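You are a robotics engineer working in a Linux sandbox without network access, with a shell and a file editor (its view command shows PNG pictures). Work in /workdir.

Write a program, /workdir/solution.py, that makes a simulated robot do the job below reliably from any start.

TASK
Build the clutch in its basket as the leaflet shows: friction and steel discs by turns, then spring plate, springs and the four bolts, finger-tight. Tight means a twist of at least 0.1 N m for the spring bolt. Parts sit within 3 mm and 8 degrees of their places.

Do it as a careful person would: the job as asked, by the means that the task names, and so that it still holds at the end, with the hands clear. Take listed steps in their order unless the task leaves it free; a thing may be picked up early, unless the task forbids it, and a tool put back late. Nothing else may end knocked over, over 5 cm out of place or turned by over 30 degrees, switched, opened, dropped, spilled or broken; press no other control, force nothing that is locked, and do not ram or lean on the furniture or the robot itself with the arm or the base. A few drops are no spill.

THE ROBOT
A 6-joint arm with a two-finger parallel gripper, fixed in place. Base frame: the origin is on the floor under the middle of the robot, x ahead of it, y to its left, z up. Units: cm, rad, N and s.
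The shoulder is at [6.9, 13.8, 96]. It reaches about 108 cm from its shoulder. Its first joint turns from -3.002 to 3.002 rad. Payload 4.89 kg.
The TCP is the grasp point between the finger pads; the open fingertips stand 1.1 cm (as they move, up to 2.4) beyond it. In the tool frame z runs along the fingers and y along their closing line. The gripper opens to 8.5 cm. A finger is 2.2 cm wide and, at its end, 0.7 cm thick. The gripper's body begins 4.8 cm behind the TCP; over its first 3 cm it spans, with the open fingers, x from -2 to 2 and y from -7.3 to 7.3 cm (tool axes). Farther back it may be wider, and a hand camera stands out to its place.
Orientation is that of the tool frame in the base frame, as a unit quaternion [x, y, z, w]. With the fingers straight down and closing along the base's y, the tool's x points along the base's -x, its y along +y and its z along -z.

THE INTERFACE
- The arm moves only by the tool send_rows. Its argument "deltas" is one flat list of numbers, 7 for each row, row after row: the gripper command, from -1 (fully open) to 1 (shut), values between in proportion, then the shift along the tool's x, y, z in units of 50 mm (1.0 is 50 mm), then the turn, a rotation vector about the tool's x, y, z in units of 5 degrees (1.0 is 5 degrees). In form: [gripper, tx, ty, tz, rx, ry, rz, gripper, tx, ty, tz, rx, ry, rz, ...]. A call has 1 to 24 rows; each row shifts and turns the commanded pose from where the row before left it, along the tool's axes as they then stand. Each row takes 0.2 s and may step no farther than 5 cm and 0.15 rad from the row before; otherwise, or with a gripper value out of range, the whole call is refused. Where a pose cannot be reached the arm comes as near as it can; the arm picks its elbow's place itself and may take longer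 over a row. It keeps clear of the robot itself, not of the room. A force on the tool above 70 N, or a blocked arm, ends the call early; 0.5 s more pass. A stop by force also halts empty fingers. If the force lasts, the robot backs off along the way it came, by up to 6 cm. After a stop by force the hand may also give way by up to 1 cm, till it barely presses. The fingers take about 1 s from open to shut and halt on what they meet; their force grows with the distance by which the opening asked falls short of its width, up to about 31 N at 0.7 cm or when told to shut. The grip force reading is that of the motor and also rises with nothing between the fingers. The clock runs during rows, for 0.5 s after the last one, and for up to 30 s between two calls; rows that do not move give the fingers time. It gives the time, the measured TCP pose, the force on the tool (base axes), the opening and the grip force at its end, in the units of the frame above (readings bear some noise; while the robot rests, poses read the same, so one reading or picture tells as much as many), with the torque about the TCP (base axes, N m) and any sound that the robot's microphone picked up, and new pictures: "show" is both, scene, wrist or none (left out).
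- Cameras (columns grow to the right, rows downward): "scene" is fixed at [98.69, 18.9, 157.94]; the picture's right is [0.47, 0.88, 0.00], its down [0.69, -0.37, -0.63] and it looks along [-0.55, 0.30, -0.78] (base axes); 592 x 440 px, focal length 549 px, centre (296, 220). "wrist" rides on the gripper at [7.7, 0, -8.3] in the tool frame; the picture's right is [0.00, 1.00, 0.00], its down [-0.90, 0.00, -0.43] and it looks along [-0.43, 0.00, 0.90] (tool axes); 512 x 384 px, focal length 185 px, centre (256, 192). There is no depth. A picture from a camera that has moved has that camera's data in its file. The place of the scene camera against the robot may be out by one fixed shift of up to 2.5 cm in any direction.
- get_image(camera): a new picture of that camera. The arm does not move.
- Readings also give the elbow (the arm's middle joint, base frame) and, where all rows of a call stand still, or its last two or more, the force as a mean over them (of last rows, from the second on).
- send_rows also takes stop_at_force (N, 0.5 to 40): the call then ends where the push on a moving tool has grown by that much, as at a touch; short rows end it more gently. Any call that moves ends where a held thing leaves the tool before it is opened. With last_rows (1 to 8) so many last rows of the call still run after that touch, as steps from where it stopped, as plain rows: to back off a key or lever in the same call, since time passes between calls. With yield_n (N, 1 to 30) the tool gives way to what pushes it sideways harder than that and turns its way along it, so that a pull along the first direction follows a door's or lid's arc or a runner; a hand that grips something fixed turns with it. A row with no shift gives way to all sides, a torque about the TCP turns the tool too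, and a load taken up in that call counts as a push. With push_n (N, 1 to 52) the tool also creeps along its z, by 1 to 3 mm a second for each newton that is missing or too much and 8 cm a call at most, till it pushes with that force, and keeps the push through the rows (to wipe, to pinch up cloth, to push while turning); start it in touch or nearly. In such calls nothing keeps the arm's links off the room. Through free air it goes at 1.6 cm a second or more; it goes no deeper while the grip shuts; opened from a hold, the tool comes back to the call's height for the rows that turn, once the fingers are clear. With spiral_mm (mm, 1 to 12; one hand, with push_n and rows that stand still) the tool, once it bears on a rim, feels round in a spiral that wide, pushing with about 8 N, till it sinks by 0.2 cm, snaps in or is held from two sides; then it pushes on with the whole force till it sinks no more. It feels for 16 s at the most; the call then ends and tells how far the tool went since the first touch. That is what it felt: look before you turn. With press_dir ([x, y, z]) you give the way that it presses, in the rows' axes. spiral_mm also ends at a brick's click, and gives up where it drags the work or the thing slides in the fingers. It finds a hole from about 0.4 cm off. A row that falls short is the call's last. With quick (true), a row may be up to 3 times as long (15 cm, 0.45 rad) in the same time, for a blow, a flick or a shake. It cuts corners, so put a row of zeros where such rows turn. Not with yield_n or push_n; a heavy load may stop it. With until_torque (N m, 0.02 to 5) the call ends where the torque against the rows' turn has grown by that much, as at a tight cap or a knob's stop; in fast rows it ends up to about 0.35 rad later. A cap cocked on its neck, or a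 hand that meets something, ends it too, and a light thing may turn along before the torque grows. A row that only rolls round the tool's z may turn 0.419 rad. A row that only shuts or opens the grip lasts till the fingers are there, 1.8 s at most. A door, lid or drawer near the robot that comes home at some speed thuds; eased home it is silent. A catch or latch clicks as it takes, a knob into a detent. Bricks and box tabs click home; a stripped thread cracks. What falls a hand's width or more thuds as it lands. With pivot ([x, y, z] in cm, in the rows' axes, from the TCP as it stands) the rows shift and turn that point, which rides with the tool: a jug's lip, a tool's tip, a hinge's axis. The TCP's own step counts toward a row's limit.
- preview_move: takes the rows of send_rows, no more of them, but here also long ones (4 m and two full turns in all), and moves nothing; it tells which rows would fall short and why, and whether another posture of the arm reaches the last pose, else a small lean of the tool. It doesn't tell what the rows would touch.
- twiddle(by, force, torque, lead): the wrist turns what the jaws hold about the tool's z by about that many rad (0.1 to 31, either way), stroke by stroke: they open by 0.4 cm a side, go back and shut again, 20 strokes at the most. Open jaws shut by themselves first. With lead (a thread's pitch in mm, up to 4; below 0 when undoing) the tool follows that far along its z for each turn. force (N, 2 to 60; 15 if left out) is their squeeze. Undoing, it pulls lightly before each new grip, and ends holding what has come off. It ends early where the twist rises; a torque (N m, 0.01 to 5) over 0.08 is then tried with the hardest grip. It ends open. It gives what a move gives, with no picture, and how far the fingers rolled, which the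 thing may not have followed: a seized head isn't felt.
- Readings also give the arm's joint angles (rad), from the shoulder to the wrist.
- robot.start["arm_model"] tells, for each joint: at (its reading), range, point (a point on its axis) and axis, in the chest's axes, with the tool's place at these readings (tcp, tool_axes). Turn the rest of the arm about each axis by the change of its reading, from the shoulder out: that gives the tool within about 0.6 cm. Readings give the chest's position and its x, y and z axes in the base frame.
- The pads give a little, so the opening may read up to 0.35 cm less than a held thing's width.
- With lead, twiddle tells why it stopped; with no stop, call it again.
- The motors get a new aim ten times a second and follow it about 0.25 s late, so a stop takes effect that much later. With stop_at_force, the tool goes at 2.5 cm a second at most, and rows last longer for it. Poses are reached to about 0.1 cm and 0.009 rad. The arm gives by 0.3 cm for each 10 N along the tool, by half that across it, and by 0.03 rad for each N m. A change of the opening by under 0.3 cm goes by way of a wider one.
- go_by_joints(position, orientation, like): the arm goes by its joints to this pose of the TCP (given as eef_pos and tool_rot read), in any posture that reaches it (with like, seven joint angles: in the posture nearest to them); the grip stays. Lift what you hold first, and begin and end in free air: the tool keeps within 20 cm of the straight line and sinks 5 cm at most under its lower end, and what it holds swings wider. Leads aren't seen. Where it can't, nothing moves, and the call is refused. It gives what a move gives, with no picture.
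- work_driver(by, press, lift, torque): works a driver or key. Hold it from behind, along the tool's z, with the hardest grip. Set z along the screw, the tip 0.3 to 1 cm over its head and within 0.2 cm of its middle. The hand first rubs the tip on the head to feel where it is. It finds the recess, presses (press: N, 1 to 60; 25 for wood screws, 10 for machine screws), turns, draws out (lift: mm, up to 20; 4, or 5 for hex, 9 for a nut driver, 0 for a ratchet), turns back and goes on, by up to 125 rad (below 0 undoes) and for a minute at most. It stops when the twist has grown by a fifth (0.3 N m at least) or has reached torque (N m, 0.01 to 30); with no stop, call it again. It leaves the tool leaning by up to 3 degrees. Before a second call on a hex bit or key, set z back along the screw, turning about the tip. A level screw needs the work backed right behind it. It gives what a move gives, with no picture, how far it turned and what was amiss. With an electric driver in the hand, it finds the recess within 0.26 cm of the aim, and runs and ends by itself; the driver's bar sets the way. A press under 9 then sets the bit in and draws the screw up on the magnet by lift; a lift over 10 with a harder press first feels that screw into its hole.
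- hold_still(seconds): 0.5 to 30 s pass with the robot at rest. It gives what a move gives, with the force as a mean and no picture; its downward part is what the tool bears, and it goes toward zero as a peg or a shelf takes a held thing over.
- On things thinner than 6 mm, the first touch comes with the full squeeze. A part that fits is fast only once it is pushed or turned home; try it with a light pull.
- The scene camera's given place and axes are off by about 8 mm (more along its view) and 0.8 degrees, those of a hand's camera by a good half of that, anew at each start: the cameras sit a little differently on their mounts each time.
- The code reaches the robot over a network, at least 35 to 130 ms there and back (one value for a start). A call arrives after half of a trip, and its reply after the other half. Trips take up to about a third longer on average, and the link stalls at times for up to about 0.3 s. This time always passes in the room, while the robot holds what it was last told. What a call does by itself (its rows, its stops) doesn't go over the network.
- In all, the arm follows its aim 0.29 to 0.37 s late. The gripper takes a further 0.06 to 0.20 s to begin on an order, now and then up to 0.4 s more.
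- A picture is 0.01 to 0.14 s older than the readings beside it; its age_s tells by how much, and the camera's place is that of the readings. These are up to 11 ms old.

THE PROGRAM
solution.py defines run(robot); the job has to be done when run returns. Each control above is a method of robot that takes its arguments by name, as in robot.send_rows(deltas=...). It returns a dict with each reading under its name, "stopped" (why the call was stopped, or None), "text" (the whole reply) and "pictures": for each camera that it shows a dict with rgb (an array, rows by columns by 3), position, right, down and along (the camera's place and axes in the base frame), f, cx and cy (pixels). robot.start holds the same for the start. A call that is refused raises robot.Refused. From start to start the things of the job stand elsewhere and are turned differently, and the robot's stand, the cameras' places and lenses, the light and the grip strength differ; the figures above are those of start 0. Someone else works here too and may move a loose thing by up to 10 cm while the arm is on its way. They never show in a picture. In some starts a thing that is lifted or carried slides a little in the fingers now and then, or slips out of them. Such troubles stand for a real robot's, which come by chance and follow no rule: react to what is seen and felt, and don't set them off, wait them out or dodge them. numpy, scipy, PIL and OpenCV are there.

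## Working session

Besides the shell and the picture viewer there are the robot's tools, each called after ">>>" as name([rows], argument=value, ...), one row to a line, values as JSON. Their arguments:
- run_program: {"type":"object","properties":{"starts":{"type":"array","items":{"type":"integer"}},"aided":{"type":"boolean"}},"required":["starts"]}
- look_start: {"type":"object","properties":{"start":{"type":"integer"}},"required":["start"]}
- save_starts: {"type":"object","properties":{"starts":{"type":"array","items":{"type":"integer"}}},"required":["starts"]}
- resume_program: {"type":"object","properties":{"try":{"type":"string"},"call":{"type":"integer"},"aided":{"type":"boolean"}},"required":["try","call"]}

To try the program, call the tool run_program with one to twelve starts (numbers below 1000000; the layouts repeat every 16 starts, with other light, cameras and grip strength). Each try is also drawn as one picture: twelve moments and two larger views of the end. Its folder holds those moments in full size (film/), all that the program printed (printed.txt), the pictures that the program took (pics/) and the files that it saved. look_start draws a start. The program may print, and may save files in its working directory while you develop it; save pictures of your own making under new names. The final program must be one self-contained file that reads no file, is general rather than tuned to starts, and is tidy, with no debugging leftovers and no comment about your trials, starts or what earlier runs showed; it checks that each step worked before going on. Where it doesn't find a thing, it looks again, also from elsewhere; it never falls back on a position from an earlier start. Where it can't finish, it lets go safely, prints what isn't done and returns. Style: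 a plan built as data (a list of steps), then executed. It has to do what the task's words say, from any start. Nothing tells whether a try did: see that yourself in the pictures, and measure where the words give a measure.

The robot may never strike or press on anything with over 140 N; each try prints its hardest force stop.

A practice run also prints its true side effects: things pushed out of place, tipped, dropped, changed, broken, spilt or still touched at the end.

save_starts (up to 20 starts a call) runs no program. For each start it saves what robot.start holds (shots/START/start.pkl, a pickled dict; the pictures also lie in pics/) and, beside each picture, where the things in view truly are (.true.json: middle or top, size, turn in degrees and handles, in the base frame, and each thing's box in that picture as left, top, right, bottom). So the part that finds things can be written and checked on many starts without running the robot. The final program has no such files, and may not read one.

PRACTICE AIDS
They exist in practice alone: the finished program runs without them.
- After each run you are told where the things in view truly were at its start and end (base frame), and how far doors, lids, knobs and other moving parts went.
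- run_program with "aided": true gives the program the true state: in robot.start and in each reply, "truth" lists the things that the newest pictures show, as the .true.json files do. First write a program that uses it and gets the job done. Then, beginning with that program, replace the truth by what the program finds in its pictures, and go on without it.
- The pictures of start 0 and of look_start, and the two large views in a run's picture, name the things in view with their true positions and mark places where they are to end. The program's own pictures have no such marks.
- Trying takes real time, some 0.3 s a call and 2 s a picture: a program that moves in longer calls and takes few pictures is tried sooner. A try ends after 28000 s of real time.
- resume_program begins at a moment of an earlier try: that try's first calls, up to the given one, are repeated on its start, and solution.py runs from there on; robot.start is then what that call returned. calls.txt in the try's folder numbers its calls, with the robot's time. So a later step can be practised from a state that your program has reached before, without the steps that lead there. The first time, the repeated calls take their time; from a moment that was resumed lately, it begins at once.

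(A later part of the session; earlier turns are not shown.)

```bash
cd /workdir && cat src/05_dev.py src/10_core.py src/15_hand.py src/20_arm.py
```

```text
import pickle, io as _io, glob as _glob, time as _time  # DEV
_KEPT = []  # DEV
def TRACE(*a):  # DEV
    with open('trace.txt', 'a') as f: print(*a, file=f)  # DEV
def LOG(*a):  # DEV
    TRACE('##', *a)  # DEV
def KEEP(picture, arm):  # DEV
    _KEPT.append(1)  # DEV
    TRACE('picture', len(_KEPT) - 1, arm.reading['time'])  # DEV
    pickle.dump(dict(picture=picture, tool=(arm.pose.p, arm.pose.R), width=arm.width, fix=(arm.fix.p, arm.fix.R), gains=arm.gains, truth=arm.reading.get('truth'), time=arm.reading['time']), open('v%03d.pkl' % (len(_KEPT) - 1), 'wb'))  # DEV
def _flat(o, memo):  # DEV
    if isinstance(o, (list, tuple)): return type(o)(_flat(x, memo) for x in o) if type(o) in (list, tuple) else None  # DEV
    if isinstance(o, dict): return {k: _flat(v, memo) for k, v in o.items()}  # DEV
    if type(o).__name__ in ('Job', 'Arm', 'Reach', 'Scene', 'Part', 'Pose', 'Grip', 'Move', 'Goal'):  # DEV
        if id(o) not in memo: memo[id(o)] = {'__c': type(o).__name__, **{k: _flat(v, memo) for k, v in vars(o).items() if k not in ('robot', 'reading', 'views')}}  # DEV
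        return memo[id(o)]  # DEV
    return o  # DEV
def _unflat(o, memo):  # DEV
    if isinstance(o, (list, tuple)): return type(o)(_unflat(x, memo) for x in o)  # DEV
    if isinstance(o, dict) and '__c' in o:  # DEV
        if id(o) not in memo:  # DEV
            memo[id(o)] = x = object.__new__(globals()[o['__c']]); vars(x).update({k: _unflat(v, memo) for k, v in o.items() if k != '__c'})  # DEV
        return memo[id(o)]  # DEV
    return {k: _unflat(v, memo) for k, v in o.items()} if isinstance(o, dict) else o  # DEV
def SAVE(job):  # DEV
    pickle.dump(_flat(job, {}), open('state_%07.1f.pkl' % job.arm.reading['time'], 'wb'))  # DEV
def LOAD(robot):  # DEV
    if not RESUME: return None  # DEV
    job = _unflat(pickle.loads(RESUME), {}); job.arm.robot, job.arm.reading = robot, robot.start  # DEV
    return job  # DEV
RESUME = None  # DEV
import functools
import itertools
import math
import re

import cv2
import numpy as np
from scipy.spatial.transform import Rotation

PI = math.pi
UP = np.array([0.0, 0.0, 1.0])


class Trouble(Exception):
    """A step did not go as planned."""


# ---------------------------------------------------------------- geometry

def unit(v):
    v = np.asarray(v, float)
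    return v / (np.linalg.norm(v, axis=-1, keepdims=True) + 1e-12)


def norm(v):
    return float(np.linalg.norm(v))


def wrap(angle, period=2 * PI):
    return (angle + period / 2) % period - period / 2


def heading(angle):
    """Level unit vector(s) at the given angle(s) from the x axis."""
    angle = np.asarray(angle, float)
    return np.stack([np.cos(angle), np.sin(angle), np.zeros_like(angle)], -1)


def bearing(v):
    return math.atan2(v[1], v[0])


def turn(rotvec):
    return cv2.Rodrigues(np.asarray(rotvec, float))[0]


def rotvec_of(matrix):
    return Rotation.from_matrix(matrix).as_rotvec()


def swing(a, b):
    """Rotation vector of the shortest turn from direction a to direction b."""
    axis = np.cross(a, b)
    if norm(axis) < 1e-9:
        return np.zeros(3) if a @ b > 0 else PI * unit(np.cross(a, [0.6, 0.8, 0.0]))
    return unit(axis) * math.atan2(norm(axis), a @ b)


class Pose:
    """A rigid transform: position p and axes R (as columns)."""

    def __init__(self, p=(0, 0, 0), R=None):
        self.p = np.array(p, float)
        self.R = np.eye(3) if R is None else np.array(R, float)

    def __call__(self, points):
        return np.asarray(points, float) @ self.R.T + self.p

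    def __matmul__(self, other):
        return Pose(self(other.p), self.R @ other.R)

    def inv(self):
        return Pose(-self.p @ self.R, self.R.T)

    def moved(self, shift):
        return Pose(self.p + shift, self.R)

    def raised(self, dz):
        return self.moved(dz * UP)

    def at_height(self, z):
        return self.raised(z - self.p[2])

    def nudged(self, x):
        """Shifted by x[:3] and turned about its own origin by x[3:6], both in outer axes."""
        return Pose(self.p + x[:3], turn(x[3:6]) @ self.R)

    def spun(self, angle):
        return Pose(self.p, self.R @ turn(angle * UP))

    def pitched(self, angle):
        return Pose(self.p, self.R @ turn([0, angle, 0]))

    @property
    def axis(self):
        return self.R[:, 2]

    @property
    def yaw(self):
        return bearing((turn(swing(self.axis, UP)) @ self.R)[:, 0])

    @property
    def tilt(self):
        return math.acos(np.clip(self.R[2, 2], -1, 1))


def level(p, yaw=0.0):
    return Pose(p, turn(yaw * UP))


def fingers_down(yaw, lean=0.0):
    """Tool axes with the camera towards yaw; a positive lean lifts the camera's side."""
    c, s = math.cos(yaw), math.sin(yaw)
    return np.array([[c, s, 0], [s, -c, 0], [0, 0, -1.0]]) @ turn([0, lean, 0])


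def tip_reach(width):
    """How far the fingertips stand beyond the TCP at an opening."""
    return math.sqrt(5.72 ** 2 - (width / 2 - 0.6) ** 2) - 3.29


# ---------------------------------------------------------------- pictures

class View:
    """One picture with the camera's reported pose; `fix` corrects that pose."""

    def __init__(self, picture, fix=None, width=None):
        self.rgb = np.asarray(picture["rgb"], np.float32)
        axes = np.array([picture["right"], picture["down"], picture["along"]], float).T
        self.given = Pose(picture["position"], Rotation.from_matrix(axes).as_matrix())
        self.f = float(picture["f"])
        self.centre = np.array([picture["cx"] - 0.5, picture["cy"] - 0.5])
        self.fix = fix or Pose()
        self.width = width
        self.free = np.ones(self.rgb.shape[:2], np.uint8)
        self.tool = None

    @property
    def pose(self):
        return self.given @ self.fix

    def project(self, points, pose=None):
        pose = pose or self.pose
        q = (np.asarray(points, float) - pose.p) @ pose.R
        return self.centre + self.f * q[..., :2] / np.maximum(q[..., 2:], 0.5)

    def rays(self, pixels):
        xy = (np.asarray(pixels, float) - self.centre) / self.f
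        return unit(np.concatenate([xy, np.ones_like(xy[..., :1])], -1) @ self.pose.R.T)

    def on_plane(self, pixels, z):
        rays, eye = self.rays(pixels), self.pose.p
        return eye + rays * (z - eye[2]) / np.minimum(rays[..., 2:], -1e-3)

    def sample(self, image, pixels, mode=cv2.INTER_LINEAR):
        pixels = np.clip(pixels, -1000, 2000).astype(np.float32)
        flat = pixels.reshape(-1, pixels.shape[-2], 2)
        values = cv2.remap(image, flat[..., 0], flat[..., 1], mode)
        return values.reshape(pixels.shape[:-1] + image.shape[2:])

    def sees(self, pixels):
        return self.sample(self.free, pixels, cv2.INTER_NEAREST) > 0


class Grid:
    """A square level raster; rows run along y, columns along x."""

    def __init__(self, centre, half, step):
        self.step, self.n = step, 2 * int(half / step) + 1
        self.origin = np.asarray(centre[:2], float) - (self.n // 2) * step

    def points(self, z):
        ticks = np.arange(self.n) * self.step
        x, y = np.meshgrid(self.origin[0] + ticks, self.origin[1] + ticks)
        return np.stack([x, y, np.full_like(x, z)], -1)

    def cell(self, points):
        return (np.asarray(points)[..., :2] - self.origin) / self.step

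    def point(self, column, row, z):
        return np.array([*(self.origin + self.step * np.array([column, row])), z])

    def rectify(self, view, z, image=None):
        """The picture laid on the plane at height z, and where it is valid."""
        pixels = view.project(self.points(z))
        return view.sample(view.rgb if image is None else image, pixels), view.sees(pixels)


def chroma(rgb):
    """Red over green and green over blue as logarithms: free of brightness."""
    logs = np.log(np.maximum(rgb, 0) + 6.0)
    return logs[..., 0] - logs[..., 1], logs[..., 1] - logs[..., 2]


# ---------------------------------------------------------------- the hand's shape

def finger_pieces(width):
    """Convex pieces of both fingers: (half width along tool x, outline in tool y and z)."""
    h, t = width / 2, tip_reach(width)
    shut = 0.8 * (1 - width / 8.5)
    knuckle = np.array([3.06 + 3.17 * math.cos(shut - 0.12), -8.35 + 3.17 * math.sin(shut - 0.12)])

    def link(a, b, radius):
        rim = radius * heading(np.arange(8) * PI / 4)[:, :2]
        return np.vstack([rim + a, rim + b])

    half = [(1.1, [h, t] + np.array([[0, 0], [0.75, 0], [0.75, -3.75], [0, -3.75]])),
            (0.85, [h, t] + np.array([[0.7, -0.58], [1.3, -0.58], [1.45, -1.0], [1.9, -3.75], [0.7, -3.75]])),
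            (1.35, [h, t] + np.array([[0.1, -3.75], [1.9, -3.75], [3.1, -4.8], [3.1, -5.6], [0.1, -5.0]])),
            (1.95, link([1.32, -7.75], [h + 0.75, t - 4.45], 0.65)),
            (1.35, link(knuckle, [h + 2.55, t - 5.1], 0.65))]
    return half + [(x, outline * [-1, 1]) for x, outline in half]


def prism(half, outline):
    return np.vstack([np.insert(outline, 0, x, axis=1) for x in (-half, half)])


def hand_mask(view):
    """Which pixels of the hand camera's picture the hand itself leaves free."""
    covered = np.zeros(view.rgb.shape[:2], np.uint8)
    palm = (3.75, np.array([[-3.75, -6.6], [3.75, -6.6], [3.75, -8.5], [-3.75, -8.5]]))
    for half, outline in finger_pieces(view.width) + [palm]:
        pixels = view.project(view.tool(prism(half, outline)))
        cv2.fillConvexPoly(covered, cv2.convexHull(np.rint(pixels).astype(np.int32)), 1)
    free = 1 - cv2.dilate(covered, np.ones((3, 3), np.uint8))
    free[:1], free[-1:], free[:, :1], free[:, -1:] = 0, 0, 0, 0
    return free


@functools.lru_cache(maxsize=None)
def finger_points(width):
    """Points on the surface of both fingers and of the palm between them, in the tool frame."""
    points = []
    for half, outline in finger_pieces(width) + [(2.0, np.array([[-2.5, -4.8], [2.5, -4.8], [3.5, -8], [-3.5, -8]]))]:
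        spacing = 0.38 if half < 1.2 else 1.0
        corners = cv2.convexHull(outline.astype(np.float32))[:, 0]
        border = np.vstack([np.linspace(a, b, math.ceil(norm(b - a) / spacing), endpoint=False)
                            for a, b in zip(corners, np.roll(corners, -1, 0))])
        points += [np.insert(border, 0, x, axis=1) for x in np.linspace(-half, half, 5 if half < 1.2 else 3)]
    return np.vstack(points)


# ---------------------------------------------------------------- the arm

OPEN = 8.5
ROLL_LIMIT = 2.98


class Reach:
    """Closed-form reach and wrist roll of the arm, from the robot's own model."""

    def __init__(self, start):
        model = start["arm_model"]
        point, side = np.array(model["point"], float), np.array(model["axis"][1], float)
        self.shoulder = point[0] + start["chest position"]
        out = np.cross(side, UP)
        flat = (point - point[0]) @ np.array([out, UP]).T
        self.offset = float((point[5] - point[0]) @ side)
        self.span = norm(flat[3] - flat[1]) + norm(flat[4] - flat[3])
        axis5, axis6 = np.array(model["axis"][5], float), np.array(model["axis"][6], float)
        self.wrist = abs(float((point[6] - point[4]) @ axis5))
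        self.hand = float((np.array(model["tcp"]) - point[5]) @ axis6)

    def solve(self, pose):
        """Spare reach in cm, the first joint's angle and the last joint's angle."""
        centre = pose.p - self.hand * pose.axis - self.shoulder
        base = bearing(centre) - math.asin(min(1.0, self.offset / max(norm(centre[:2]), 1e-6)))
        side = heading(base + PI / 2)
        inward = unit(np.cross(side, pose.axis))
        spare = self.span - norm(centre - self.offset * side + self.wrist * inward)
        x = pose.R[:, 0]
        return spare, base, math.atan2(np.cross(inward, x) @ pose.axis, inward @ x)

    def wrist_points(self, pose):
        """Where the wrist's housings are for a tool pose."""
        side = heading(self.solve(pose)[1] + PI / 2)
        centre, inward = pose.p - self.hand * pose.axis, self.wrist * unit(np.cross(side, pose.axis))
        return centre + np.array([0 * side, inward, inward - self.offset * side])

    def allows(self, pose, spare=0.5):
        left, _, roll = self.solve(pose)
        return left >= spare and abs(roll) <= ROLL_LIMIT


class Arm:
    """Motion, grip and pictures on top of the robot's controls."""

    def __init__(self, robot):
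        self.robot = robot
        self.reading = robot.start
        self.reach = Reach(robot.start)
        self.aim = self.pose
        self.opening = OPEN
        self.mount = self.pose.inv() @ View(robot.start["pictures"]["wrist"]).given
        self.fix = Pose()
        self.gains = np.ones(3, np.float32)

    @property
    def pose(self):
        return Pose(self.reading["eef_pos"], Rotation.from_quat(self.reading["tool_rot"]).as_matrix())

    @property
    def width(self):
        return float(self.reading["gripper_width"])

    @property
    def force(self):
        return np.array(self.reading["force"], float)

    @property
    def eye(self):
        """The hand camera in the tool frame."""
        return self.mount @ self.fix

    def body(self, pose, width):
        """Spheres that cover the fingers, the hand, its camera and the wrist, as (centres, radii)."""
        camera = self.eye([0, 0, -1.3])
        balls = np.array([[0, 0, -11, 4.3], [0, 0, -15, 4.4], [0, 0, -20, 5.0], [-4.2, 0, -12, 3.0], [*camera, 2.3],
                          [*(camera + [3.5, 0, -13]) / 2, 1.3]])
        fingers = finger_points(round(width, 1))
        centres = np.vstack([pose(fingers), pose(balls[:, :3]), self.reach.wrist_points(pose)])
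        return centres, np.r_[np.zeros(len(fingers)), balls[:, 3], [7.0] * 3]

    def line(self, start, goal, step):
        """Poses along a straight line; the wrist rolls the way round that its joint allows."""
        parts = []
        for pose in (start, goal):
            lean = swing(-UP, pose.axis)
            _, base, roll = self.reach.solve(pose)
            yaw = bearing((turn(-lean) @ pose.R)[:, 0])
            near = PI + base - roll
            parts.append((lean, near + wrap(yaw - near)))
        (lean0, yaw0), (lean1, yaw1) = parts
        angle = norm(lean1 - lean0) + abs(yaw1 - yaw0)
        count = max(1, math.ceil(norm(goal.p - start.p) / step), math.ceil(angle / 0.14))
        return [Pose(start.p + t * (goal.p - start.p),
                     turn(lean0 + t * (lean1 - lean0)) @ fingers_down(yaw0 + t * (yaw1 - yaw0)))
                for t in np.arange(1, count + 1) / count]

    def send(self, poses, show=None, **options):
        """Runs through the poses; tells why the robot stopped early, if it did."""
        for first in range(0, len(poses), 24):
            deltas, last = [], self.aim
            for pose in poses[first:first + 24]:
                step = last.inv() @ pose
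                deltas += [1 - 2 * self.opening / OPEN, *(step.p / 5), *(rotvec_of(step.R) / math.radians(5))]
                last = pose
            if show and first + 24 >= len(poses):
                options["show"] = show
            self.reading = self.robot.send_rows(deltas=[float(v) for v in deltas], **options)
            self.aim = last
            TRACE('send', self.reading['time'], self.aim.p.round(2), self.reading['eef_pos'], self.reading['force'], self.opening, self.width, self.reading['stopped'] or '', self.reading.get('sound', ''))  # DEV
            if self.reading["stopped"] or norm(self.pose.p - last.p) > 1.2:
                self.aim = self.pose
                return self.reading["stopped"] or "fell short"
        return None

    def move(self, *goals, step=4.5, rest=0, **options):
        """Straight lines through the goals; `rest` still rows let the arm come to a halt."""
        poses, last = [], self.aim
        for goal in goals:
            if poses:
                poses.append(last)
            poses += self.line(last, goal, step)
            last = goal
        return self.send(poses + [last] * rest, **options)

    def go(self, *goals, **options):
        """A move through free air, which has to arrive."""
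        stopped = self.move(*goals, **options)
        if stopped:
            raise Trouble("the arm was stopped: " + stopped)
        off = self.aim.inv() @ self.pose
        if norm(off.p) > 0.22 or norm(rotvec_of(off.R)) > 0.02:
            TRACE('resync', off.p.round(2), rotvec_of(off.R).round(3))  # DEV
            self.aim = self.pose

    def press(self, force, poses=None, **options):
        """Pushes along the fingers with a steady force while running through the poses."""
        self.send(poses or [self.aim] * 3, push_n=force, **options)
        self.aim = self.pose

    def twiddle(self, angle, lead, torque):
        """Turns the held screw stroke by stroke; tells why it stopped early, if it did."""
        self.reading = self.robot.twiddle(by=angle, force=15, torque=torque, lead=lead)
        self.aim, self.opening = self.pose, self.width
        LOG('  twiddle', self.reading['time'], self.reading['eef_pos'], self.reading.get('fingers rolled'), self.reading.get('strokes'), self.reading['stopped'], self.reading.get('sound'))  # DEV
        return self.reading["stopped"]

    def route(self, goal, height):
        """Corners of a way to the goal: up to the height, across and down."""
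        start = self.aim
        if norm(goal.p[:2] - start.p[:2]) < 0.5 and norm(rotvec_of(start.R.T @ goal.R)) < 0.1:
            return [goal]
        corners = [self.within_reach(start.at_height(height))] if start.p[2] < height - 0.5 else []
        if goal.p[2] < height - 0.5:
            corners.append(self.within_reach(goal.at_height(height)))
        return corners + [goal]

    def within_reach(self, pose):
        """The pose, drawn towards the shoulder as far as the arm needs."""
        inward = -heading(bearing(pose.p - self.reach.shoulder))
        return pose.moved(inward * max(0.0, 0.4 - self.reach.solve(pose)[0]) * 1.1)

    def settle(self, goal, point=(0, 0, 0), across=0.06, upward=0.12, tries=7):
        """Corrects until a point that rides with the tool is where the goal pose puts it."""
        for count in range(tries + 1):
            error = goal(point) - self.pose(point)
            slack = 1 + 0.1 * count
            if count == tries or (norm(error[:2]) < across * slack and abs(error[2]) < upward * slack):
                break
            self.send([self.aim.moved(0.7 * error)] * 2)
        TRACE('settled', count, error.round(3))  # DEV
        return error

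    def set_grip(self, opening, **options):
        self.opening = float(np.clip(opening, 0.0, OPEN))
        self.send([self.aim], **options)

    def hold(self, seconds=0.5):
        """Rests and gives the mean force."""
        self.reading = self.robot.hold_still(seconds=seconds)
        return self.force

    def picture(self, camera="wrist"):
        pictures = self.reading.get("pictures") or {}
        if camera not in pictures:
            pictures = self.robot.get_image(camera=camera)["pictures"]
        if camera != "wrist":
            return View(pictures[camera])
        view = View(pictures[camera], self.fix, self.width)
        view.rgb, view.tool = view.rgb * self.gains, self.pose
        view.free = hand_mask(view)
        KEEP(pictures[camera], self)  # DEV
        self.reading = dict(self.reading, pictures={})
        return view

    def viewpoint(self, target, height, yaw, lean=0.0, aside=0.0):
        """A tool pose at this height with the target in the clear part of the hand camera's picture."""
        for share in np.arange(0, 0.8, 0.1):
            outward = heading(bearing(target - self.reach.shoulder))
            R = turn(share * np.cross(-UP, outward)) @ fingers_down(yaw, lean)
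            eye, sight = R @ self.eye.p, R @ unit([-0.12, aside, 1])
            pose = Pose(target - sight * (target[2] - height - eye[2]) / sight[2] - eye, R)
            if self.reach.solve(pose)[0] > 1.0:
                break
        roll = self.reach.solve(pose)[2]
        return self.within_reach(pose.spun(np.clip(roll, -2.8, 2.8) - roll))
```

```bash
cd /workdir && cat src/30_rings.py src/35_basket.py
```

```text
# ---------------------------------------------------------------- fitting outlines to edges

class Outline:
    """Points on a thing's upper edges, with level normals that point out of the (maybe bright) material."""

    def __init__(self, *pieces, bright=False):
        self.bright = bright
        self.points = np.vstack([p for p, _ in pieces])
        self.normals = np.vstack([n for _, n in pieces])


def circle(radius, angles, z=0.0, hole=False, centre=(0, 0)):
    out = heading(angles)
    return radius * out + [*centre, z], -out if hole else out


def rectangle(half_x, half_y, z=0.0, spacing=0.6):
    points, normals = [], []
    for k, (near, far) in enumerate([(half_x, half_y), (half_y, half_x)] * 2):
        along = np.arange(0.3 - far, far - 0.2, spacing)[:, None]
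        points.append(near * heading(k * PI / 2) + along * heading((k + 1) * PI / 2) + z * UP)
        normals.append(np.tile(heading(k * PI / 2), (len(along), 1)))
    return np.vstack(points), np.vstack(normals)


def repeated(count, offsets_deg):
    return np.radians(np.add.outer(np.arange(count) * 360 / count, offsets_deg)).ravel()


class Edges:
    """The picture's edges nearest to an outline. Edges with a side face below them are left out."""

    def __init__(self, view, outline, pose, reach, hidden=None):
        points, normals = pose(outline.points), outline.normals @ pose.R.T
        sight = points - view.pose.p
        pixels = view.project(points)
        along = unit(view.project(points + 0.02 * np.cross(pose.axis, normals)) - pixels)
        across = along[:, ::-1] * [1, -1]
        offsets = np.arange(-reach - 1.5, reach + 1.6, 0.5)
        lines = pixels[:, None] + offsets[:, None] * across[:, None]
        facing = np.sum(unit(sight) * normals, 1)
        keep = (facing > -0.12) & (sight @ view.pose.axis > 2) & view.sees(lines).all(1)
        if hidden is not None:
            keep &= ~hidden(view, points)
        self.view, self.expected = view, int(keep.sum())
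        profile = view.sample(view.rgb, lines, cv2.INTER_CUBIC)
        profile = profile + 1.5 * (profile - profile.mean(2, keepdims=True))
        change = profile[:, 3:] + profile[:, 2:-1] - profile[:, 1:-2] - profile[:, :-3]
        slope = np.linalg.norm(change, axis=2)
        if outline.bright:
            outward = np.sign(np.sum((view.project(points + 0.02 * normals) - pixels) * across, 1))
            slope = np.maximum(-outward[:, None] * change.sum(2) / math.sqrt(3), 0)
        middles = offsets[:-3] + 0.75
        crest = (slope[:, 1:-1] >= slope[:, :-2]) & (slope[:, 1:-1] >= slope[:, 2:])
        merit = crest * np.sqrt(slope[:, 1:-1]) * np.exp(-0.5 * (middles[1:-1] / reach) ** 2)
        best, rows = merit.argmax(1) + 1, np.arange(len(points))
        before, top, after = (slope[rows, best + k] for k in (-1, 0, 1))
        shift = middles[best] + 0.25 * (before - after) / np.minimum(before - 2 * top + after, -1e-6)
        keep &= (merit.max(1) > 0) & (top > 12)
        self.points, self.across = outline.points[keep], across[keep]
        self.targets = (pixels + shift[:, None] * across)[keep]
        self.weights = np.sqrt(np.minimum(top[keep] / 60, 1.0))

    def misses(self, pose, camera=None):
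        return np.sum((self.view.project(pose(self.points), camera) - self.targets) * self.across, 1)


def solve(residuals, size, scale=0.4, rounds=25):
    """Robust least squares from zero, by damped and reweighted Gauss-Newton steps."""
    def cost(r):
        return np.log1p((r / scale) ** 2).sum()

    x, damping = np.zeros(size), 1e-3
    r = residuals(x)
    for _ in range(rounds):
        slopes = np.array([residuals(x + step) - r for step in 1e-4 * np.eye(size)]) / 1e-4
        weighted = slopes / (1 + (r / scale) ** 2)
        curve = weighted @ slopes.T
        for _ in range(6):
            step = -np.linalg.solve(curve + damping * np.diag(np.diag(curve)) + 1e-9 * np.eye(size), weighted @ r)
            trial = residuals(x + step)
            if cost(trial) <= cost(r):
                break
            damping *= 10
        else:
            break
        gain, x, r, damping = cost(r) - cost(trial), x + step, trial, damping / 4
        if gain < 2e-4 * cost(r):
            break
    return x


def fit_outline(views, outline, pose, spread, reaches=(4, 3, 2, 1.5), hidden=None):
    """Refines a pose; `spread` is its doubt in x, y, z and about them. Also gives the share of edges met."""
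    spread, prior = np.array(spread, float), pose
    for reach in reaches:
        found = [Edges(view, outline, pose, reach, hidden) for view in views]
        so_far = np.r_[pose.p - prior.p, rotvec_of(pose.R @ prior.R.T)]

        def residuals(x):
            trial = pose.nudged(x * spread)
            pull = 0.05 * (so_far / spread + x)
            return np.concatenate([e.weights * e.misses(trial) for e in found] + [np.tile(pull, 16)])

        pose = pose.nudged(solve(residuals, 6, 0.25 * reach) * spread)
    met = sum(int((np.abs(e.misses(pose)) < 0.6).sum()) for e in found)
    return pose, met / max(sum(e.expected for e in found), 0.15 * len(outline.points))


# ---------------------------------------------------------------- discs (origin: middle of the top face)

DISC_RADIUS, DISC_BORE, TOOTH_RADIUS, TAB_RADIUS = 5.2, 4.09, 3.89, 5.95
THICKNESS = {"friction": 0.3, "steel": 0.2, "plate": 0.5}
PITCH = {"friction": PI / 3, "steel": PI / 6, "plate": PI / 2}
OUTLINES = {
    "friction": Outline(circle(5.24, repeated(6, [11, 19, 23, 26, 34, 37, 41, 49])),
                        circle(4.15, repeated(24, [5, 10]), hole=True)),
    "steel": Outline(circle(DISC_RADIUS, repeated(60, [0])),
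                     circle(DISC_BORE, repeated(12, [-2, 2]), hole=True),
                     circle(TOOTH_RADIUS, repeated(12, [13, 17]), hole=True)),
    "plain": Outline(circle(DISC_RADIUS, repeated(72, [0]))),
}


def ring_scores(view, grid, z):
    """How well a friction disc and a steel disc fit at each cell of the grid, from 0 to 1."""
    pad = int(6.5 / grid.step) + 1
    wide = Grid(grid.point(grid.n // 2, grid.n // 2, z), (grid.n // 2 + pad + 0.5) * grid.step, grid.step)
    rgb, seen = wide.rectify(view, z)
    red, yellow = chroma(cv2.GaussianBlur(rgb, (0, 0), 0.2 / grid.step))
    scores = {}
    for kind, feature in (("friction", red), ("steel", -np.hypot(red, yellow))):
        image, total = np.where(seen, feature, np.nan), 0.0
        for direction in heading(np.arange(24) * PI / 12):
            corners = np.rint(np.outer([3.3, 4.62, 6.0], direction[:2]) / grid.step).astype(int) + pad
            inside, band, outside = (image[y:y + grid.n, x:x + grid.n] for x, y in corners)
            total = total + np.clip(np.nan_to_num(band - np.maximum(inside, outside)), -0.1, 0.2)
        scores[kind] = total / (24 * 0.2)
    return scores


def peaks(score, grid, z, least, apart, most):
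    """The best cells of a score as (value, point), best first."""
    score, found = np.array(score, np.float32), []
    while len(found) < most and score.max() >= least:
        row, column = np.unravel_index(score.argmax(), score.shape)
        found.append((float(score[row, column]), grid.point(column, row, z)))
        cv2.circle(score, (int(column), int(row)), int(apart / grid.step), -1e9, -1)
    return found


def spot_ring(view, kind, near, half):
    """The best place for a level disc near a point, as (score, point)."""
    grid = Grid(near, half, 0.15)
    score = cv2.GaussianBlur(ring_scores(view, grid, near[2])[kind], (0, 0), 1.5)
    return peaks(score, grid, near[2], -9, 1, 1)[0]


def harmonic(views, pose, order, radii, measure, side=0):
    """Phase of a pattern that repeats `order` times round a disc; `measure` maps colours at the radii to a value."""
    angles, total = np.arange(720) * PI / 360, 0j
    window = np.ones(720 // order)
    for view in views:
        points = pose(np.multiply.outer(radii, heading(angles)))
        pixels = view.project(points)
        away = np.sum(unit(points[0] - view.pose.p) * unit(points[0] - pose.p), 1)
        seen = view.sees(pixels).all(0) & (side * away > -0.25)
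        value = measure(*view.sample(view.rgb, pixels)) * seen

        def smooth(v):
            return np.convolve(np.tile(v, 3), window, "same")[720:1440] / len(window)

        ripple = value - smooth(value)
        ripple = ripple / (smooth(np.abs(ripple)) + 0.3 * np.abs(ripple[seen]).mean() + 1e-6) if seen.any() else ripple
        total += np.sum(ripple * (smooth(seen) > 0.99) * np.exp(1j * order * angles))
    return np.angle(total) / order


def disc_turn(views, kind, pose, known=False):
    """The disc's pose with its x axis on a tab or on a gap between teeth."""
    if kind == "steel":
        return pose.spun(harmonic(views, pose, 12, [3.98, 4.5], lambda a, b: np.linalg.norm(a - b, axis=1), -1))
    if not known:
        pose = pose.spun(harmonic(views, pose, 6, [5.55], lambda a: -np.hypot(*chroma(a))))
    return pose.spun(harmonic(views, pose, 24, [4.4, 4.6, 4.8], lambda *c: -chroma(sum(c) / 3)[0]))


def fit_disc(views, kind, pose, spread=(0.5, 0.5, 0.3, 0.1, 0.1), known=False, hidden=None):
    """The disc's pose and the share of its edges that were met."""
    spread = (*spread, 1e-5)
    first = OUTLINES["plain" if kind == "steel" and not known else kind]
    pose, _ = fit_outline(views, first, pose, spread, (5, 4, 3), hidden)
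    pose = disc_turn(views, kind, pose, known)
    pose, share = fit_outline(views, OUTLINES[kind], pose, spread, (2.5, 2, 1.5), hidden)
    return disc_turn(views, kind, pose, True), share


def calibrate(views, discs):
    """Finds how the hand camera really sits, from level discs seen in several views.

    Updates the views and gives the correction and the height of the discs' underside."""
    fix, height = views[0].fix, np.median([pose.p[2] - THICKNESS[kind] for kind, pose in discs])
    places = np.array([pose.p[:2] for _, pose in discs])
    yaws = [pose.yaw for _, pose in discs]

    def unpack(x):
        moved = places + x[7:].reshape(-1, 2)
        poses = [level([*xy, height + x[6] + THICKNESS[kind]], yaw) for xy, yaw, (kind, _) in zip(moved, yaws, discs)]
        return fix.nudged(x[:6] * [1, 1, 1, 0.03, 0.03, 0.03]), poses

    size = 7 + places.size
    for reach in (0, 3, 2, 2, 1.5):
        poses = unpack(np.zeros(size))[1]
        sightings = []
        for k, ((kind, _), pose) in enumerate(zip(discs, poses)):
            for view in views:
                if reach:
                    sightings.append((k, view, Edges(view, OUTLINES[kind], pose, reach)))
                elif view.sees(view.project(pose.p[None]))[0]:
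                    score, point = spot_ring(view, kind, pose.p, 2.5)
                    if score > 0.55:
                        sightings.append((k, view, view.project(point)))

        def residuals(x):
            trial, moved = unpack(x)
            cameras = {id(view): view.given @ trial for view in views}
            return np.concatenate([0.1 * x] + [
                seen.weights * seen.misses(moved[k], cameras[id(view)]) if reach else
                view.project(moved[k].p, cameras[id(view)]) - seen for k, view, seen in sightings])

        x = solve(residuals, size, 0.25 * reach or 2.0)
        fix, poses = unpack(x)
        places, height = places + x[7:].reshape(-1, 2), height + x[6]
        for view in views:
            view.fix = fix
        yaws = [disc_turn(views, kind, pose).yaw for (kind, _), pose in zip(discs, poses)]
    return fix, height, [(kind, level(pose.p, yaw)) for (kind, _), pose, yaw in zip(discs, poses, yaws)]


def rings_at(view, grid, z):
    """The level discs that a picture shows at a height, as (score, kind, point)."""
    scores = ring_scores(view, grid, z)
    return [(score, kind, point) for kind in scores for score, point in peaks(scores[kind], grid, z, 0.45, 5, 4)]


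def first_sight(view, grid, z):
    """The level discs at about this height, as (kind, pose), set to the height that their size tells."""
    heights = z + (view.pose.p[2] - z) * np.array([0, -0.08, 0.08, -0.16, 0.16])
    rings = max((rings_at(view, grid, h) for h in heights), key=lambda found: sum(ring[0] for ring in found))
    for _ in range(2):
        if len({kind for _, kind, _ in rings}) < 2:
            return []
        fits = [fit_outline([view], OUTLINES["plain"], level(point), (5, 5, 8, 1e-5, 1e-5, 1e-5), (3, 2, 2, 1.5))
                for _, _, point in rings]
        rings = rings_at(view, grid, np.median([pose.p[2] for pose, _ in sorted(fits, key=lambda fit: -fit[1])[:5]]))
    return [(kind, level(point)) for _, kind, point in rings]


# ---------------------------------------------------------------- the basket (origin: on the bench under its axis)

RAIL_TOP, BASE_TOP, FLOOR, HUB_TOP, WALL_TOP, POST_TOP = 1.4, 1.95, 3.4, 5.2, 5.6, 8.2
POSTS = 2.6 * heading(PI / 4 + np.arange(4) * PI / 2)
OUTLINES["posts"] = Outline(*[circle(radius, repeated(12, [0]), POST_TOP, radius < 0.4, post[:2])
                              for post in POSTS for radius in (0.31, 0.5)], bright=True)
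OUTLINES["basket"] = Outline(circle(3.27, repeated(48, [0]), HUB_TOP, hole=True),
                             (OUTLINES["posts"].points, OUTLINES["posts"].normals), bright=True)


def log_grey(rgb):
    return np.log(np.maximum(rgb.mean(-1), 0) + 6.0)


def post_scores(view, grid, z):
    """How much each cell looks like the top of a post: a bright ring round a dark hole."""
    rgb, seen = grid.rectify(view, z)
    grey = cv2.GaussianBlur(log_grey(rgb), (0, 0), 0.05 / grid.step)
    pad = int(0.5 / grid.step) + 1
    padded = np.pad(grey, pad, "edge")
    corners = np.rint(heading(np.arange(12) * PI / 6)[:, :2] * 0.41 / grid.step).astype(int) + pad
    rises = [np.clip(padded[y:y + grid.n, x:x + grid.n] - grey, -0.2, 0.4) for x, y in corners]
    return seen * np.sort(rises, 0)[:8].mean(0) / 0.4


def spot_basket(views, near, half, bench):
    """The likeliest pose of the four posts, as (score, pose)."""
    grid = Grid(near, half + 3, 0.1)
    score = sum(cv2.dilate(np.maximum(post_scores(view, grid, bench + POST_TOP), 0), np.ones((3, 3))) for view in views)
    best, size = (-1.0, None), grid.n - 60
    for yaw in np.arange(0, PI / 2, 0.04):
        corners = np.rint(level([0, 0, 0], yaw)(POSTS)[:, :2] / grid.step).astype(int) + 30
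        four = np.sqrt([score[y:y + size, x:x + size] for x, y in corners]).mean(0) ** 2 / len(views)
        row, column = np.unravel_index(four.argmax(), four.shape)
        if four[row, column] > best[0]:
            best = float(four[row, column]), level(grid.point(column + 30, row + 30, bench), yaw)
    return best


def fit_basket(views, pose):
    """The basket's pose, with its x axis on a slot, and the share of its edges that were met."""
    pose, share = fit_outline(views, OUTLINES["basket"], pose, (0.3, 0.3, 0.1, 1e-5, 1e-5, 0.1), (2, 1.5, 1.2, 1))
    slot = pose.yaw + harmonic(views, pose.raised(WALL_TOP), 6, [5.55], lambda rgb: -log_grey(rgb))
    return min((pose, pose.spun(PI / 2)), key=lambda p: abs(wrap(p.yaw - slot, PI / 3))), share


def grey_gains(views, basket):
    """Gains of red, green and blue that make the basket's bare metal grey."""
    points = basket(np.multiply.outer([1.5, 2.5, 3.5, 4.5], heading(np.arange(36) * PI / 18)) + FLOOR * UP)
    colours = np.vstack([v.sample(v.rgb, v.project(points))[v.sees(v.project(points))] for v in views])
    return np.median(colours[:, 1:2] / np.maximum(colours, 1), 0).astype(np.float32)
```

```bash
cd /workdir && cat src/40_small.py src/45_flat.py src/50_scene.py
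```

```text
# ---------------------------------------------------------------- springs and bolts, by their coloured silhouettes

# Solids of revolution about each part's z axis: (inner radius, outer radius, bottom, top).
SHAPES = {
    "friction": [(DISC_BORE, 5.6, -0.3, 0.0)],
    "steel": [(TOOTH_RADIUS, DISC_RADIUS, -0.2, 0.0)],
    "plate": [(0.0, DISC_RADIUS, -0.5, 0.0), (0.0, 1.1, 0.0, 1.6)],
    "spring": [(0.0, 0.825, -1.25, 1.25)],
    "bolt": [(0.0, 0.25, -1.2, 0.0), (0.0, 0.95, 0.0, 0.2), (0.0, 0.67, 0.2, 1.1)],
}
RIM = heading(np.arange(20) * PI / 10)


def tint(view, kind):
    """Above zero where the picture has the colour of springs or of bolts."""
    rgb = cv2.GaussianBlur(view.rgb, (0, 0), 0.5) + 6.0
    red, yellow = chroma(rgb)
    if kind == "spring":
        core = red - yellow - 0.42
        glare = np.minimum.reduce([red - 0.13, red - 2.2 * yellow - 0.02, (rgb[..., 0] - 185) / 200])
        return np.where(cv2.dilate(core, np.ones((15, 15))) > 0.1, np.maximum(core, glare), core)
    core = cv2.morphologyEx((yellow - red > 0.3).astype(np.uint8), cv2.MORPH_OPEN, np.ones((2, 2), np.uint8))
    apart = cv2.distanceTransform(1 - core, cv2.DIST_L2, 3)
    behind = ((apart > 3) & (view.free > 0)).astype(np.float32) + 1e-4

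    def over_background(image):
        return image - cv2.GaussianBlur(image * behind, (0, 0), 2.5) / cv2.GaussianBlur(behind, (0, 0), 2.5)

    grey = rgb.mean(2)
    glint = np.minimum(over_background(grey) - 60, grey - 170) / 150
    fringe = np.maximum(over_background(yellow - np.maximum(red - 0.3, 0)) - 0.28, glint)
    return np.where(core > 0, np.maximum(fringe, 0.1), np.minimum(fringe, 0.2 * (3.5 - apart)))


def rims(kind):
    return [np.vstack([outer * RIM + z * UP for z in heights]) for _, outer, *heights in SHAPES[kind]]


def hulls(view, pieces, pose):
    """The convex outline of each piece in the picture."""
    corners = [view.project(pose(piece)) for piece in pieces]
    return [c[cv2.convexHull(c.astype(np.float32), returnPoints=False)[:, 0]] for c in corners]


def beyond(outlines, pixels):
    """How many pixels outside the outlines each pixel lies; below zero inside."""
    distances = []
    for corners in outlines:
        normals = unit(np.roll(corners, -1, 0) - corners)[:, ::-1] * [1, -1]
        distances.append((pixels @ normals.T - np.sum(normals * corners, 1)).max(1))
    return np.min(distances, 0)


def silhouette(view, kind, pose, margin=0):
    mask = np.zeros(view.free.shape, np.uint8)
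    for corners in hulls(view, rims(kind), pose):
        cv2.fillConvexPoly(mask, np.rint(np.clip(corners, -2000, 2000) * 16).astype(np.int32), 1, shift=4)
    return cv2.dilate(mask, np.ones((2 * margin + 1,) * 2, np.uint8)) > 0


class Blots:
    """The patches of one part's colour in a picture, with their outer borders."""

    def __init__(self, view, kind, hidden=None):
        self.view, self.kind, self.hidden = view, kind, hidden
        self.free = view.free.copy()
        fine = cv2.resize(tint(view, kind), None, fx=3, fy=3, interpolation=cv2.INTER_LINEAR) > 0
        fine = cv2.morphologyEx(fine.astype(np.uint8), cv2.MORPH_CLOSE, np.ones((7, 7), np.uint8))
        borders = [b for b in cv2.findContours(fine, cv2.RETR_EXTERNAL, cv2.CHAIN_APPROX_NONE)[0]
                   if cv2.contourArea(b) > 60]
        self.mask = cv2.drawContours(np.zeros_like(fine), borders, -1, 1, -1)[1::3, 1::3] * self.free
        self.borders = np.vstack([np.full((1, 2), -9.0)] + [(b[::4, 0] - 1) / 3 for b in borders])

    def scale(self, point):
        return self.view.f / max((point - self.view.pose.p) @ self.view.pose.axis, 1.0)

    def strike(self, pose, sought=None):
        """Takes a part that is accounted for out of the picture, except where the sought part is in front of it."""
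        covered = silhouette(self.view, self.kind, pose, 2)
        if sought and self.scale(sought.p) > self.scale(pose.p):
            covered &= ~(silhouette(self.view, self.kind, sought, 2) & ~silhouette(self.view, self.kind, pose))
        self.mask[covered], self.free[covered] = 0, 0

    def border_near(self, pose, reach):
        pixels = self.borders[self.view.sample(self.free, self.borders[None], cv2.INTER_NEAREST)[0] > 0]
        pixels = pixels[beyond(hulls(self.view, rims(self.kind), pose), pixels) < reach * self.scale(pose.p)]
        if self.hidden and len(pixels):
            rays, eye = self.view.rays(pixels), self.view.pose.p
            pixels = pixels[~self.hidden(self.view, eye + rays * (rays @ (pose.p - eye) - 0.3)[:, None])]
        return pixels

    def middles(self):
        depth = cv2.distanceTransform(self.mask, cv2.DIST_L2, 3)
        depth = cv2.GaussianBlur(depth, (0, 0), 1.0)
        return np.argwhere((depth > 1.5) & (depth >= cv2.dilate(depth, np.ones((7, 7)))))[:, ::-1].astype(float)

    def overlap(self, pose):
        """Areas in square cm: the part's silhouette in view, its coloured share, and colour just outside it."""
        inside, around = (silhouette(self.view, self.kind, pose, m) & (self.free > 0) for m in (0, 3))
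        counts = [inside.sum(), self.mask[inside].sum(), self.mask[around & ~inside].sum()]
        return np.array(counts, float) / self.scale(pose.p) ** 2


def fit_blots(blots, pose, spread=(1, 1, 1, 1, 1, 1e-5), reaches=(0.7, 0.3), axes=None):
    """Refines a spring's or bolt's pose; `spread` is its doubt along and about the axes. Also rates the fit."""
    spread, prior, pieces = np.array(spread, float), pose, rims(blots[0].kind)
    axes = np.kron(np.eye(2), pose.R if axes is None else axes)
    so_far = np.zeros(6)
    for reach in reaches:
        seen = [(b.view, b.border_near(pose, reach), b.scale(pose.p)) for b in blots]
        seen = [entry for entry in seen if len(entry[1]) >= 6]
        if not seen:
            return pose, 0.0

        def residuals(x):
            trial = prior.nudged(axes @ ((so_far + x) * spread))
            misses = [beyond(hulls(view, pieces, trial), pixels) for view, pixels, _ in seen]
            return np.concatenate(misses + [np.tile(0.15 * (so_far + x), 16)])

        x = solve(residuals, 6, 3.0 * reach, 12)
        closeness = np.exp(-0.5 * residuals(x)[:-96] ** 2).mean()
        so_far = so_far + x
        pose = prior.nudged(axes @ (so_far * spread))
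    whole, coloured, spilt = sum(b.overlap(pose) for b in blots)
    return pose, closeness * coloured / (whole + spilt + 1e-6)


def along_axis(point, axis):
    return Pose(point, turn(swing(UP, unit(axis))))


def fit_afresh(blots, point):
    """The best fit near a point, whichever way the part lies."""
    kind = blots[0].kind
    ring = heading(np.arange(6) * PI / 6) if kind == "spring" else heading(np.arange(8) * PI / 4) - 0.35 * UP
    axes = [UP, *ring] + [-UP] * (kind == "bolt")
    nearest = sorted(blots, key=lambda b: -b.overlap(Pose(point))[1] * b.scale(point))[:3]
    trials = [fit_blots(nearest, along_axis(point, axis), reaches=(0.8,)) for axis in axes]
    best = sorted(trials, key=lambda trial: -trial[1])[:2]
    pose, rating = max((fit_blots(blots, pose) for pose, _ in best), key=lambda trial: trial[1])
    return along_axis(pose.p, -pose.axis if kind == "spring" and pose.axis[2] < 0 else pose.axis), rating


def find_small(views, kind, heights, allowed, known=(), hidden=None):
    """Every spring or bolt that two or more views agree on, as (pose, rating)."""
    blots, found = [Blots(view, kind, hidden) for view in views], []
    for pose in known:
        for b in blots:
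            b.strike(pose)
    tried = []
    for _ in range(8):
        rays = [b.view.on_plane(b.middles(), z) for b in blots for z in heights]
        points = np.vstack(rays)
        points = points[allowed(points)]
        for point in tried:
            points = points[np.linalg.norm(points - point, axis=1) > 1.2]
        if not len(points):
            break
        votes = 0.0
        for b in blots:
            pixels = b.view.project(points)[None]
            colour = b.view.sample(cv2.GaussianBlur(b.mask.astype(np.float32), (0, 0), 2.0), pixels)[0]
            votes = votes + (b.view.sample(b.free, pixels, cv2.INTER_NEAREST)[0] > 0) * (1.6 * colour - 0.6)
        if votes.max() < 1.15:
            break
        tried.append(points[votes.argmax()])
        pose, rating = fit_afresh(blots, tried[-1])
        if rating > 0.3 and heights[0] - 0.6 < pose.p[2] < heights[-1] + 0.6 and allowed(pose.p):
            found.append((pose, rating))
            for b in blots:
                b.strike(pose)
    return found


# ---------------------------------------------------------------- the spring plate, the boards and the holder

HOLE_RADIUS = 0.6
OUTLINES["plate"] = Outline(circle(DISC_RADIUS, repeated(48, [0])),
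                            *[circle(HOLE_RADIUS, repeated(12, [0]), 0.0, True, post[:2]) for post in POSTS])
BOARD, HOLDER = (14.5, 14.5, 0.0, 0.6), (8.8, 5.0, 0.0, 1.9)
SLOT_OFFSET, RAIL_OFFSET = 7.2, 2.8
HOLDER_PLACES = (-6.9, -2.3, 2.3, 6.9)


def mosaic(views, grid, z, feature):
    """A feature of the colours, laid on the plane at height z and averaged over the views."""
    total, count = 0.0, 1e-3
    for view in views:
        rgb, seen = grid.rectify(view, z, cv2.GaussianBlur(view.rgb, (0, 0), 0.8))
        weight = seen * np.maximum(-unit(grid.points(z) - view.pose.p)[..., 2], 0) ** 4
        total, count = total + weight * feature(sum(chroma(rgb)) / 2), count + weight
    return (total / count).astype(np.float32)


def correlate(image, grid, *terms):
    """At each cell, a weighted sum of the image's means over sets of offsets."""
    size = int(max(np.abs(offsets[:, :2]).max() for _, offsets in terms) / grid.step) + 1
    kernel = np.zeros((2 * size + 1,) * 2, np.float32)
    for weight, offsets in terms:
        cells = np.rint(offsets[:, :2] / grid.step).astype(int) + size
        np.add.at(kernel, (cells[:, 1], cells[:, 0]), weight / len(offsets))
    return cv2.filter2D(image, -1, kernel, borderType=cv2.BORDER_CONSTANT)


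def plate_scores(views, grid, z):
    grey = mosaic(views, grid, z, lambda warmth: np.exp(-((warmth + 0.05) / 0.11) ** 2))
    inside = np.multiply.outer([1.5, 3.4, 3.8, 4.4], heading(repeated(36, [0]))).reshape(-1, 3)
    return correlate(grey, grid, (1, inside), (-1, 6.2 * heading(repeated(48, [0]))))


def fit_plate(views, pose, spread=(0.5, 0.5, 0.4, 0.15, 0.15), known=False, hidden=None):
    """The plate's pose, with its holes where the basket has its posts, and the share of its edges that were met."""
    if not known:
        pose, _ = fit_outline(views, OUTLINES["plain"], pose, (*spread, 1e-5), (10, 7, 5, 3), hidden)
        pose = pose.spun(harmonic(views, pose, 4, [2.4, 2.8], lambda a, b: log_grey(a + b)))
    return fit_outline(views, OUTLINES["plate"], pose, (*spread, 0.1), (4, 3, 2, 1.5), hidden)


def fit_box(views, box, pose):
    outline = Outline(rectangle(box[0], box[1], box[3]))
    return fit_outline(views, outline, pose, (0.5, 0.5, 1e-5, 1e-5, 1e-5, 0.05), (5, 3, 2))[0]


def find_boxes(views, grid, bench, box, count):
    """The poses of wooden slabs of this size on the bench."""
    wood = mosaic(views, grid, bench + box[3], lambda warmth: np.clip(warmth / 0.2, -1, 0.5))
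    points, normals = rectangle(box[0], box[1], spacing=grid.step)
    yaws = np.arange(0, PI / 2 if box[0] == box[1] else PI, 0.5 / box[0])
    scores = np.array([correlate(wood, grid, (1, spun(points - 0.6 * normals)), (-1, spun(points + 0.6 * normals)))
                       for spun in (level([0, 0, 0], yaw) for yaw in yaws)])
    found = []
    for score, point in peaks(scores.max(0), grid, bench, 0.6, 1.5 * box[1], count):
        column, row = np.rint(grid.cell(point)).astype(int)
        pose = fit_box(views, box, level(point, yaws[scores[:, row, column].argmax()]))
        TRACE('box', box, round(score, 2), pose.p.round(2), round(math.degrees(pose.yaw), 1))  # DEV
        found.append(pose)
    return found


# ---------------------------------------------------------------- what stands on the bench

class Solid:
    """A ring (inner and outer radius) or a box (half sizes) between two heights in its own frame."""

    def __init__(self, pose, a, b, bottom, top, box=False):
        self.pose, self.a, self.b, self.bottom, self.top, self.box = pose, a, b, bottom, top, box

    def gaps(self, points):
        """How far each point lies outside; below zero inside."""
        x, y, z = np.moveaxis((points - self.pose.p) @ self.pose.R, -1, 0)
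        sides = [np.maximum(self.bottom - z, z - self.top)]
        if self.box:
            sides += [np.abs(x) - self.a, np.abs(y) - self.b]
        else:
            radius = np.hypot(x, y)
            sides.append(np.maximum(self.a - radius, radius - self.b) if self.a else radius - self.b)
        sides = np.array(sides)
        return np.linalg.norm(np.maximum(sides, 0), axis=0) + np.minimum(sides.max(0), 0)


class Part:
    def __init__(self, kind, pose):
        self.kind, self.pose = kind, pose

    def solids(self):
        return [Solid(self.pose, *shape) for shape in SHAPES[self.kind]]

    def points(self):
        """Points on its edges, in its own frame."""
        return np.vstack([radius * heading(repeated(int(8 + 8 * radius), [0])) + z * UP
                          for inner, outer, *heights in SHAPES[self.kind]
                          for radius in np.arange(outer, max(inner, 0.1), -1.1) for z in heights])


class Scene:
    """The bench as last seen. Its frame stands under the basket's axis, with y away from the robot."""

    def __init__(self, basket, shoulder):
        self.frame = basket if basket.R[:, 1] @ (basket.p - shoulder) > 0 else basket.spun(PI)
        self.z = basket.p[2]
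        self.boards, self.holders, self.loose, self.fitted = [], [], [], []
        self.misses = []  # tool poses at which a grip has failed

    def aligned(self, pose, period):
        """The pose, turned by whole periods to face as the scene's frame does."""
        return level(pose.p, self.frame.yaw + wrap(pose.yaw - self.frame.yaw, period))

    def slots(self):
        return [board @ Pose([x, y, RAIL_TOP]) for board in self.boards
                for x in (-SLOT_OFFSET, SLOT_OFFSET) for y in (-SLOT_OFFSET, SLOT_OFFSET)]

    def holes(self):
        return [holder @ Pose([x, -2.6, HOLDER[3]]) for holder in self.holders for x in HOLDER_PLACES]

    def clearings(self):
        """Level spots for a small part, between rails that keep it from rolling away."""
        return [board @ Pose([x, y, BOARD[3]]) for board in self.boards
                for x in (-SLOT_OFFSET, 0, SLOT_OFFSET) for y in (-10, -5, 0, 5)]

    def loose_of(self, kind):
        return [part for part in self.loose if part.kind == kind]

    def fitted_at(self, kind, post):
        return [part for part in self.fitted if part.kind == kind and norm((part.pose.p - post)[:2]) < 1]

    def strays(self):
        """Loose parts that lie in or on the basket."""
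        return [part for part in self.loose if norm((part.pose.p - self.frame.p)[:2]) < 7]

    def span(self):
        """How far the work reaches to the left and to the right of the basket."""
        ends = [self.frame.inv()(board.p)[0] + side * BOARD[0] for board in self.boards for side in (-1, 1)]
        return min(ends + [-40.0]), max(ends + [40.0])

    def contains(self, points):
        x, y, _ = self.frame.inv()(points).T
        left, right = self.span()
        return (x > left - 1) & (x < right + 8) & (y > -32) & (y < 14)

    def basket_solids(self):
        rings = [(0, 6.6, BASE_TOP, FLOOR), (5.35, 5.75, FLOOR, WALL_TOP), (3.27, 3.9, FLOOR, HUB_TOP), (0, 0.9, FLOOR, 4.4)]
        return ([Solid(self.frame, 7.5, 7.5, 0, BASE_TOP, box=True)] + [Solid(self.frame, *ring) for ring in rings]
                + [Solid(self.frame @ Pose(post), 0, 0.5, FLOOR, POST_TOP) for post in POSTS])

    def fixtures(self):
        solids = [Solid(self.frame, 200, 200, -20, 0, box=True)] + self.basket_solids()
        for board in self.boards:
            solids.append(Solid(board, *BOARD, box=True))
            solids += [Solid(board @ Pose([x + dx, 0, 0]), 0.35, 14.0, 0, RAIL_TOP, box=True)
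                       for x in (-SLOT_OFFSET, SLOT_OFFSET) for dx in (-RAIL_OFFSET, RAIL_OFFSET)]
        for holder in self.holders:
            solids.append(Solid(holder, *HOLDER, box=True))
            solids += [Solid(holder @ Pose([x, 2.4, 0]), 0, 0.45, 0, 2.8) for x in HOLDER_PLACES]
        return solids + [solid for part in self.fitted for solid in part.solids()]

    def solids(self, skip=None):
        return self.fixtures() + [solid for part in self.loose if part is not skip for solid in part.solids()]

    def fence(self):
        """Walls that keep the hand over the work, clear of the leaflet behind it and of what stands beside it."""
        left, right = self.span()
        back = self.frame @ Pose([0, 13.0, 0], turn([-PI / 2 - 0.45, 0, 0]))
        return [Solid(back, 30, 32, 0, 8, box=True),
                Solid(self.frame @ Pose([left - 27, 10, 0]), 20, 40, -20, 100, box=True),
                Solid(self.frame @ Pose([right + 40, 10, 0]), 20, 40, -20, 100, box=True)]

    def hider(self, skip, near, radius=12.0):
        """A test of whether the things near a place hide points from a view."""
        solids = [solid for solid in self.solids(skip)[1:] if solid.gaps(near) < radius]

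        def hidden(view, points):
            path = points + np.multiply.outer(np.arange(0.4, 7, 0.35), unit(view.pose.p - points))
            close = [solid for solid in solids if solid.gaps(path[::4]).min() < 1.0]
            return np.any([np.zeros(len(points))] + [(solid.gaps(path) < 0.03).any(0) for solid in close], 0)

        return hidden


def crowding(points, radii, solids, wanted=0.6):
    """The least gap between spheres and solids, and a cost for the gaps that are narrower than wanted."""
    gaps = np.array([(solid.gaps(points) - radii).min() for solid in solids])
    return gaps.min(), float(np.sum(np.maximum(1 - gaps / wanted, 0) ** 2 + 5 * np.maximum(1 - 2 * gaps / wanted, 0) ** 2))
```

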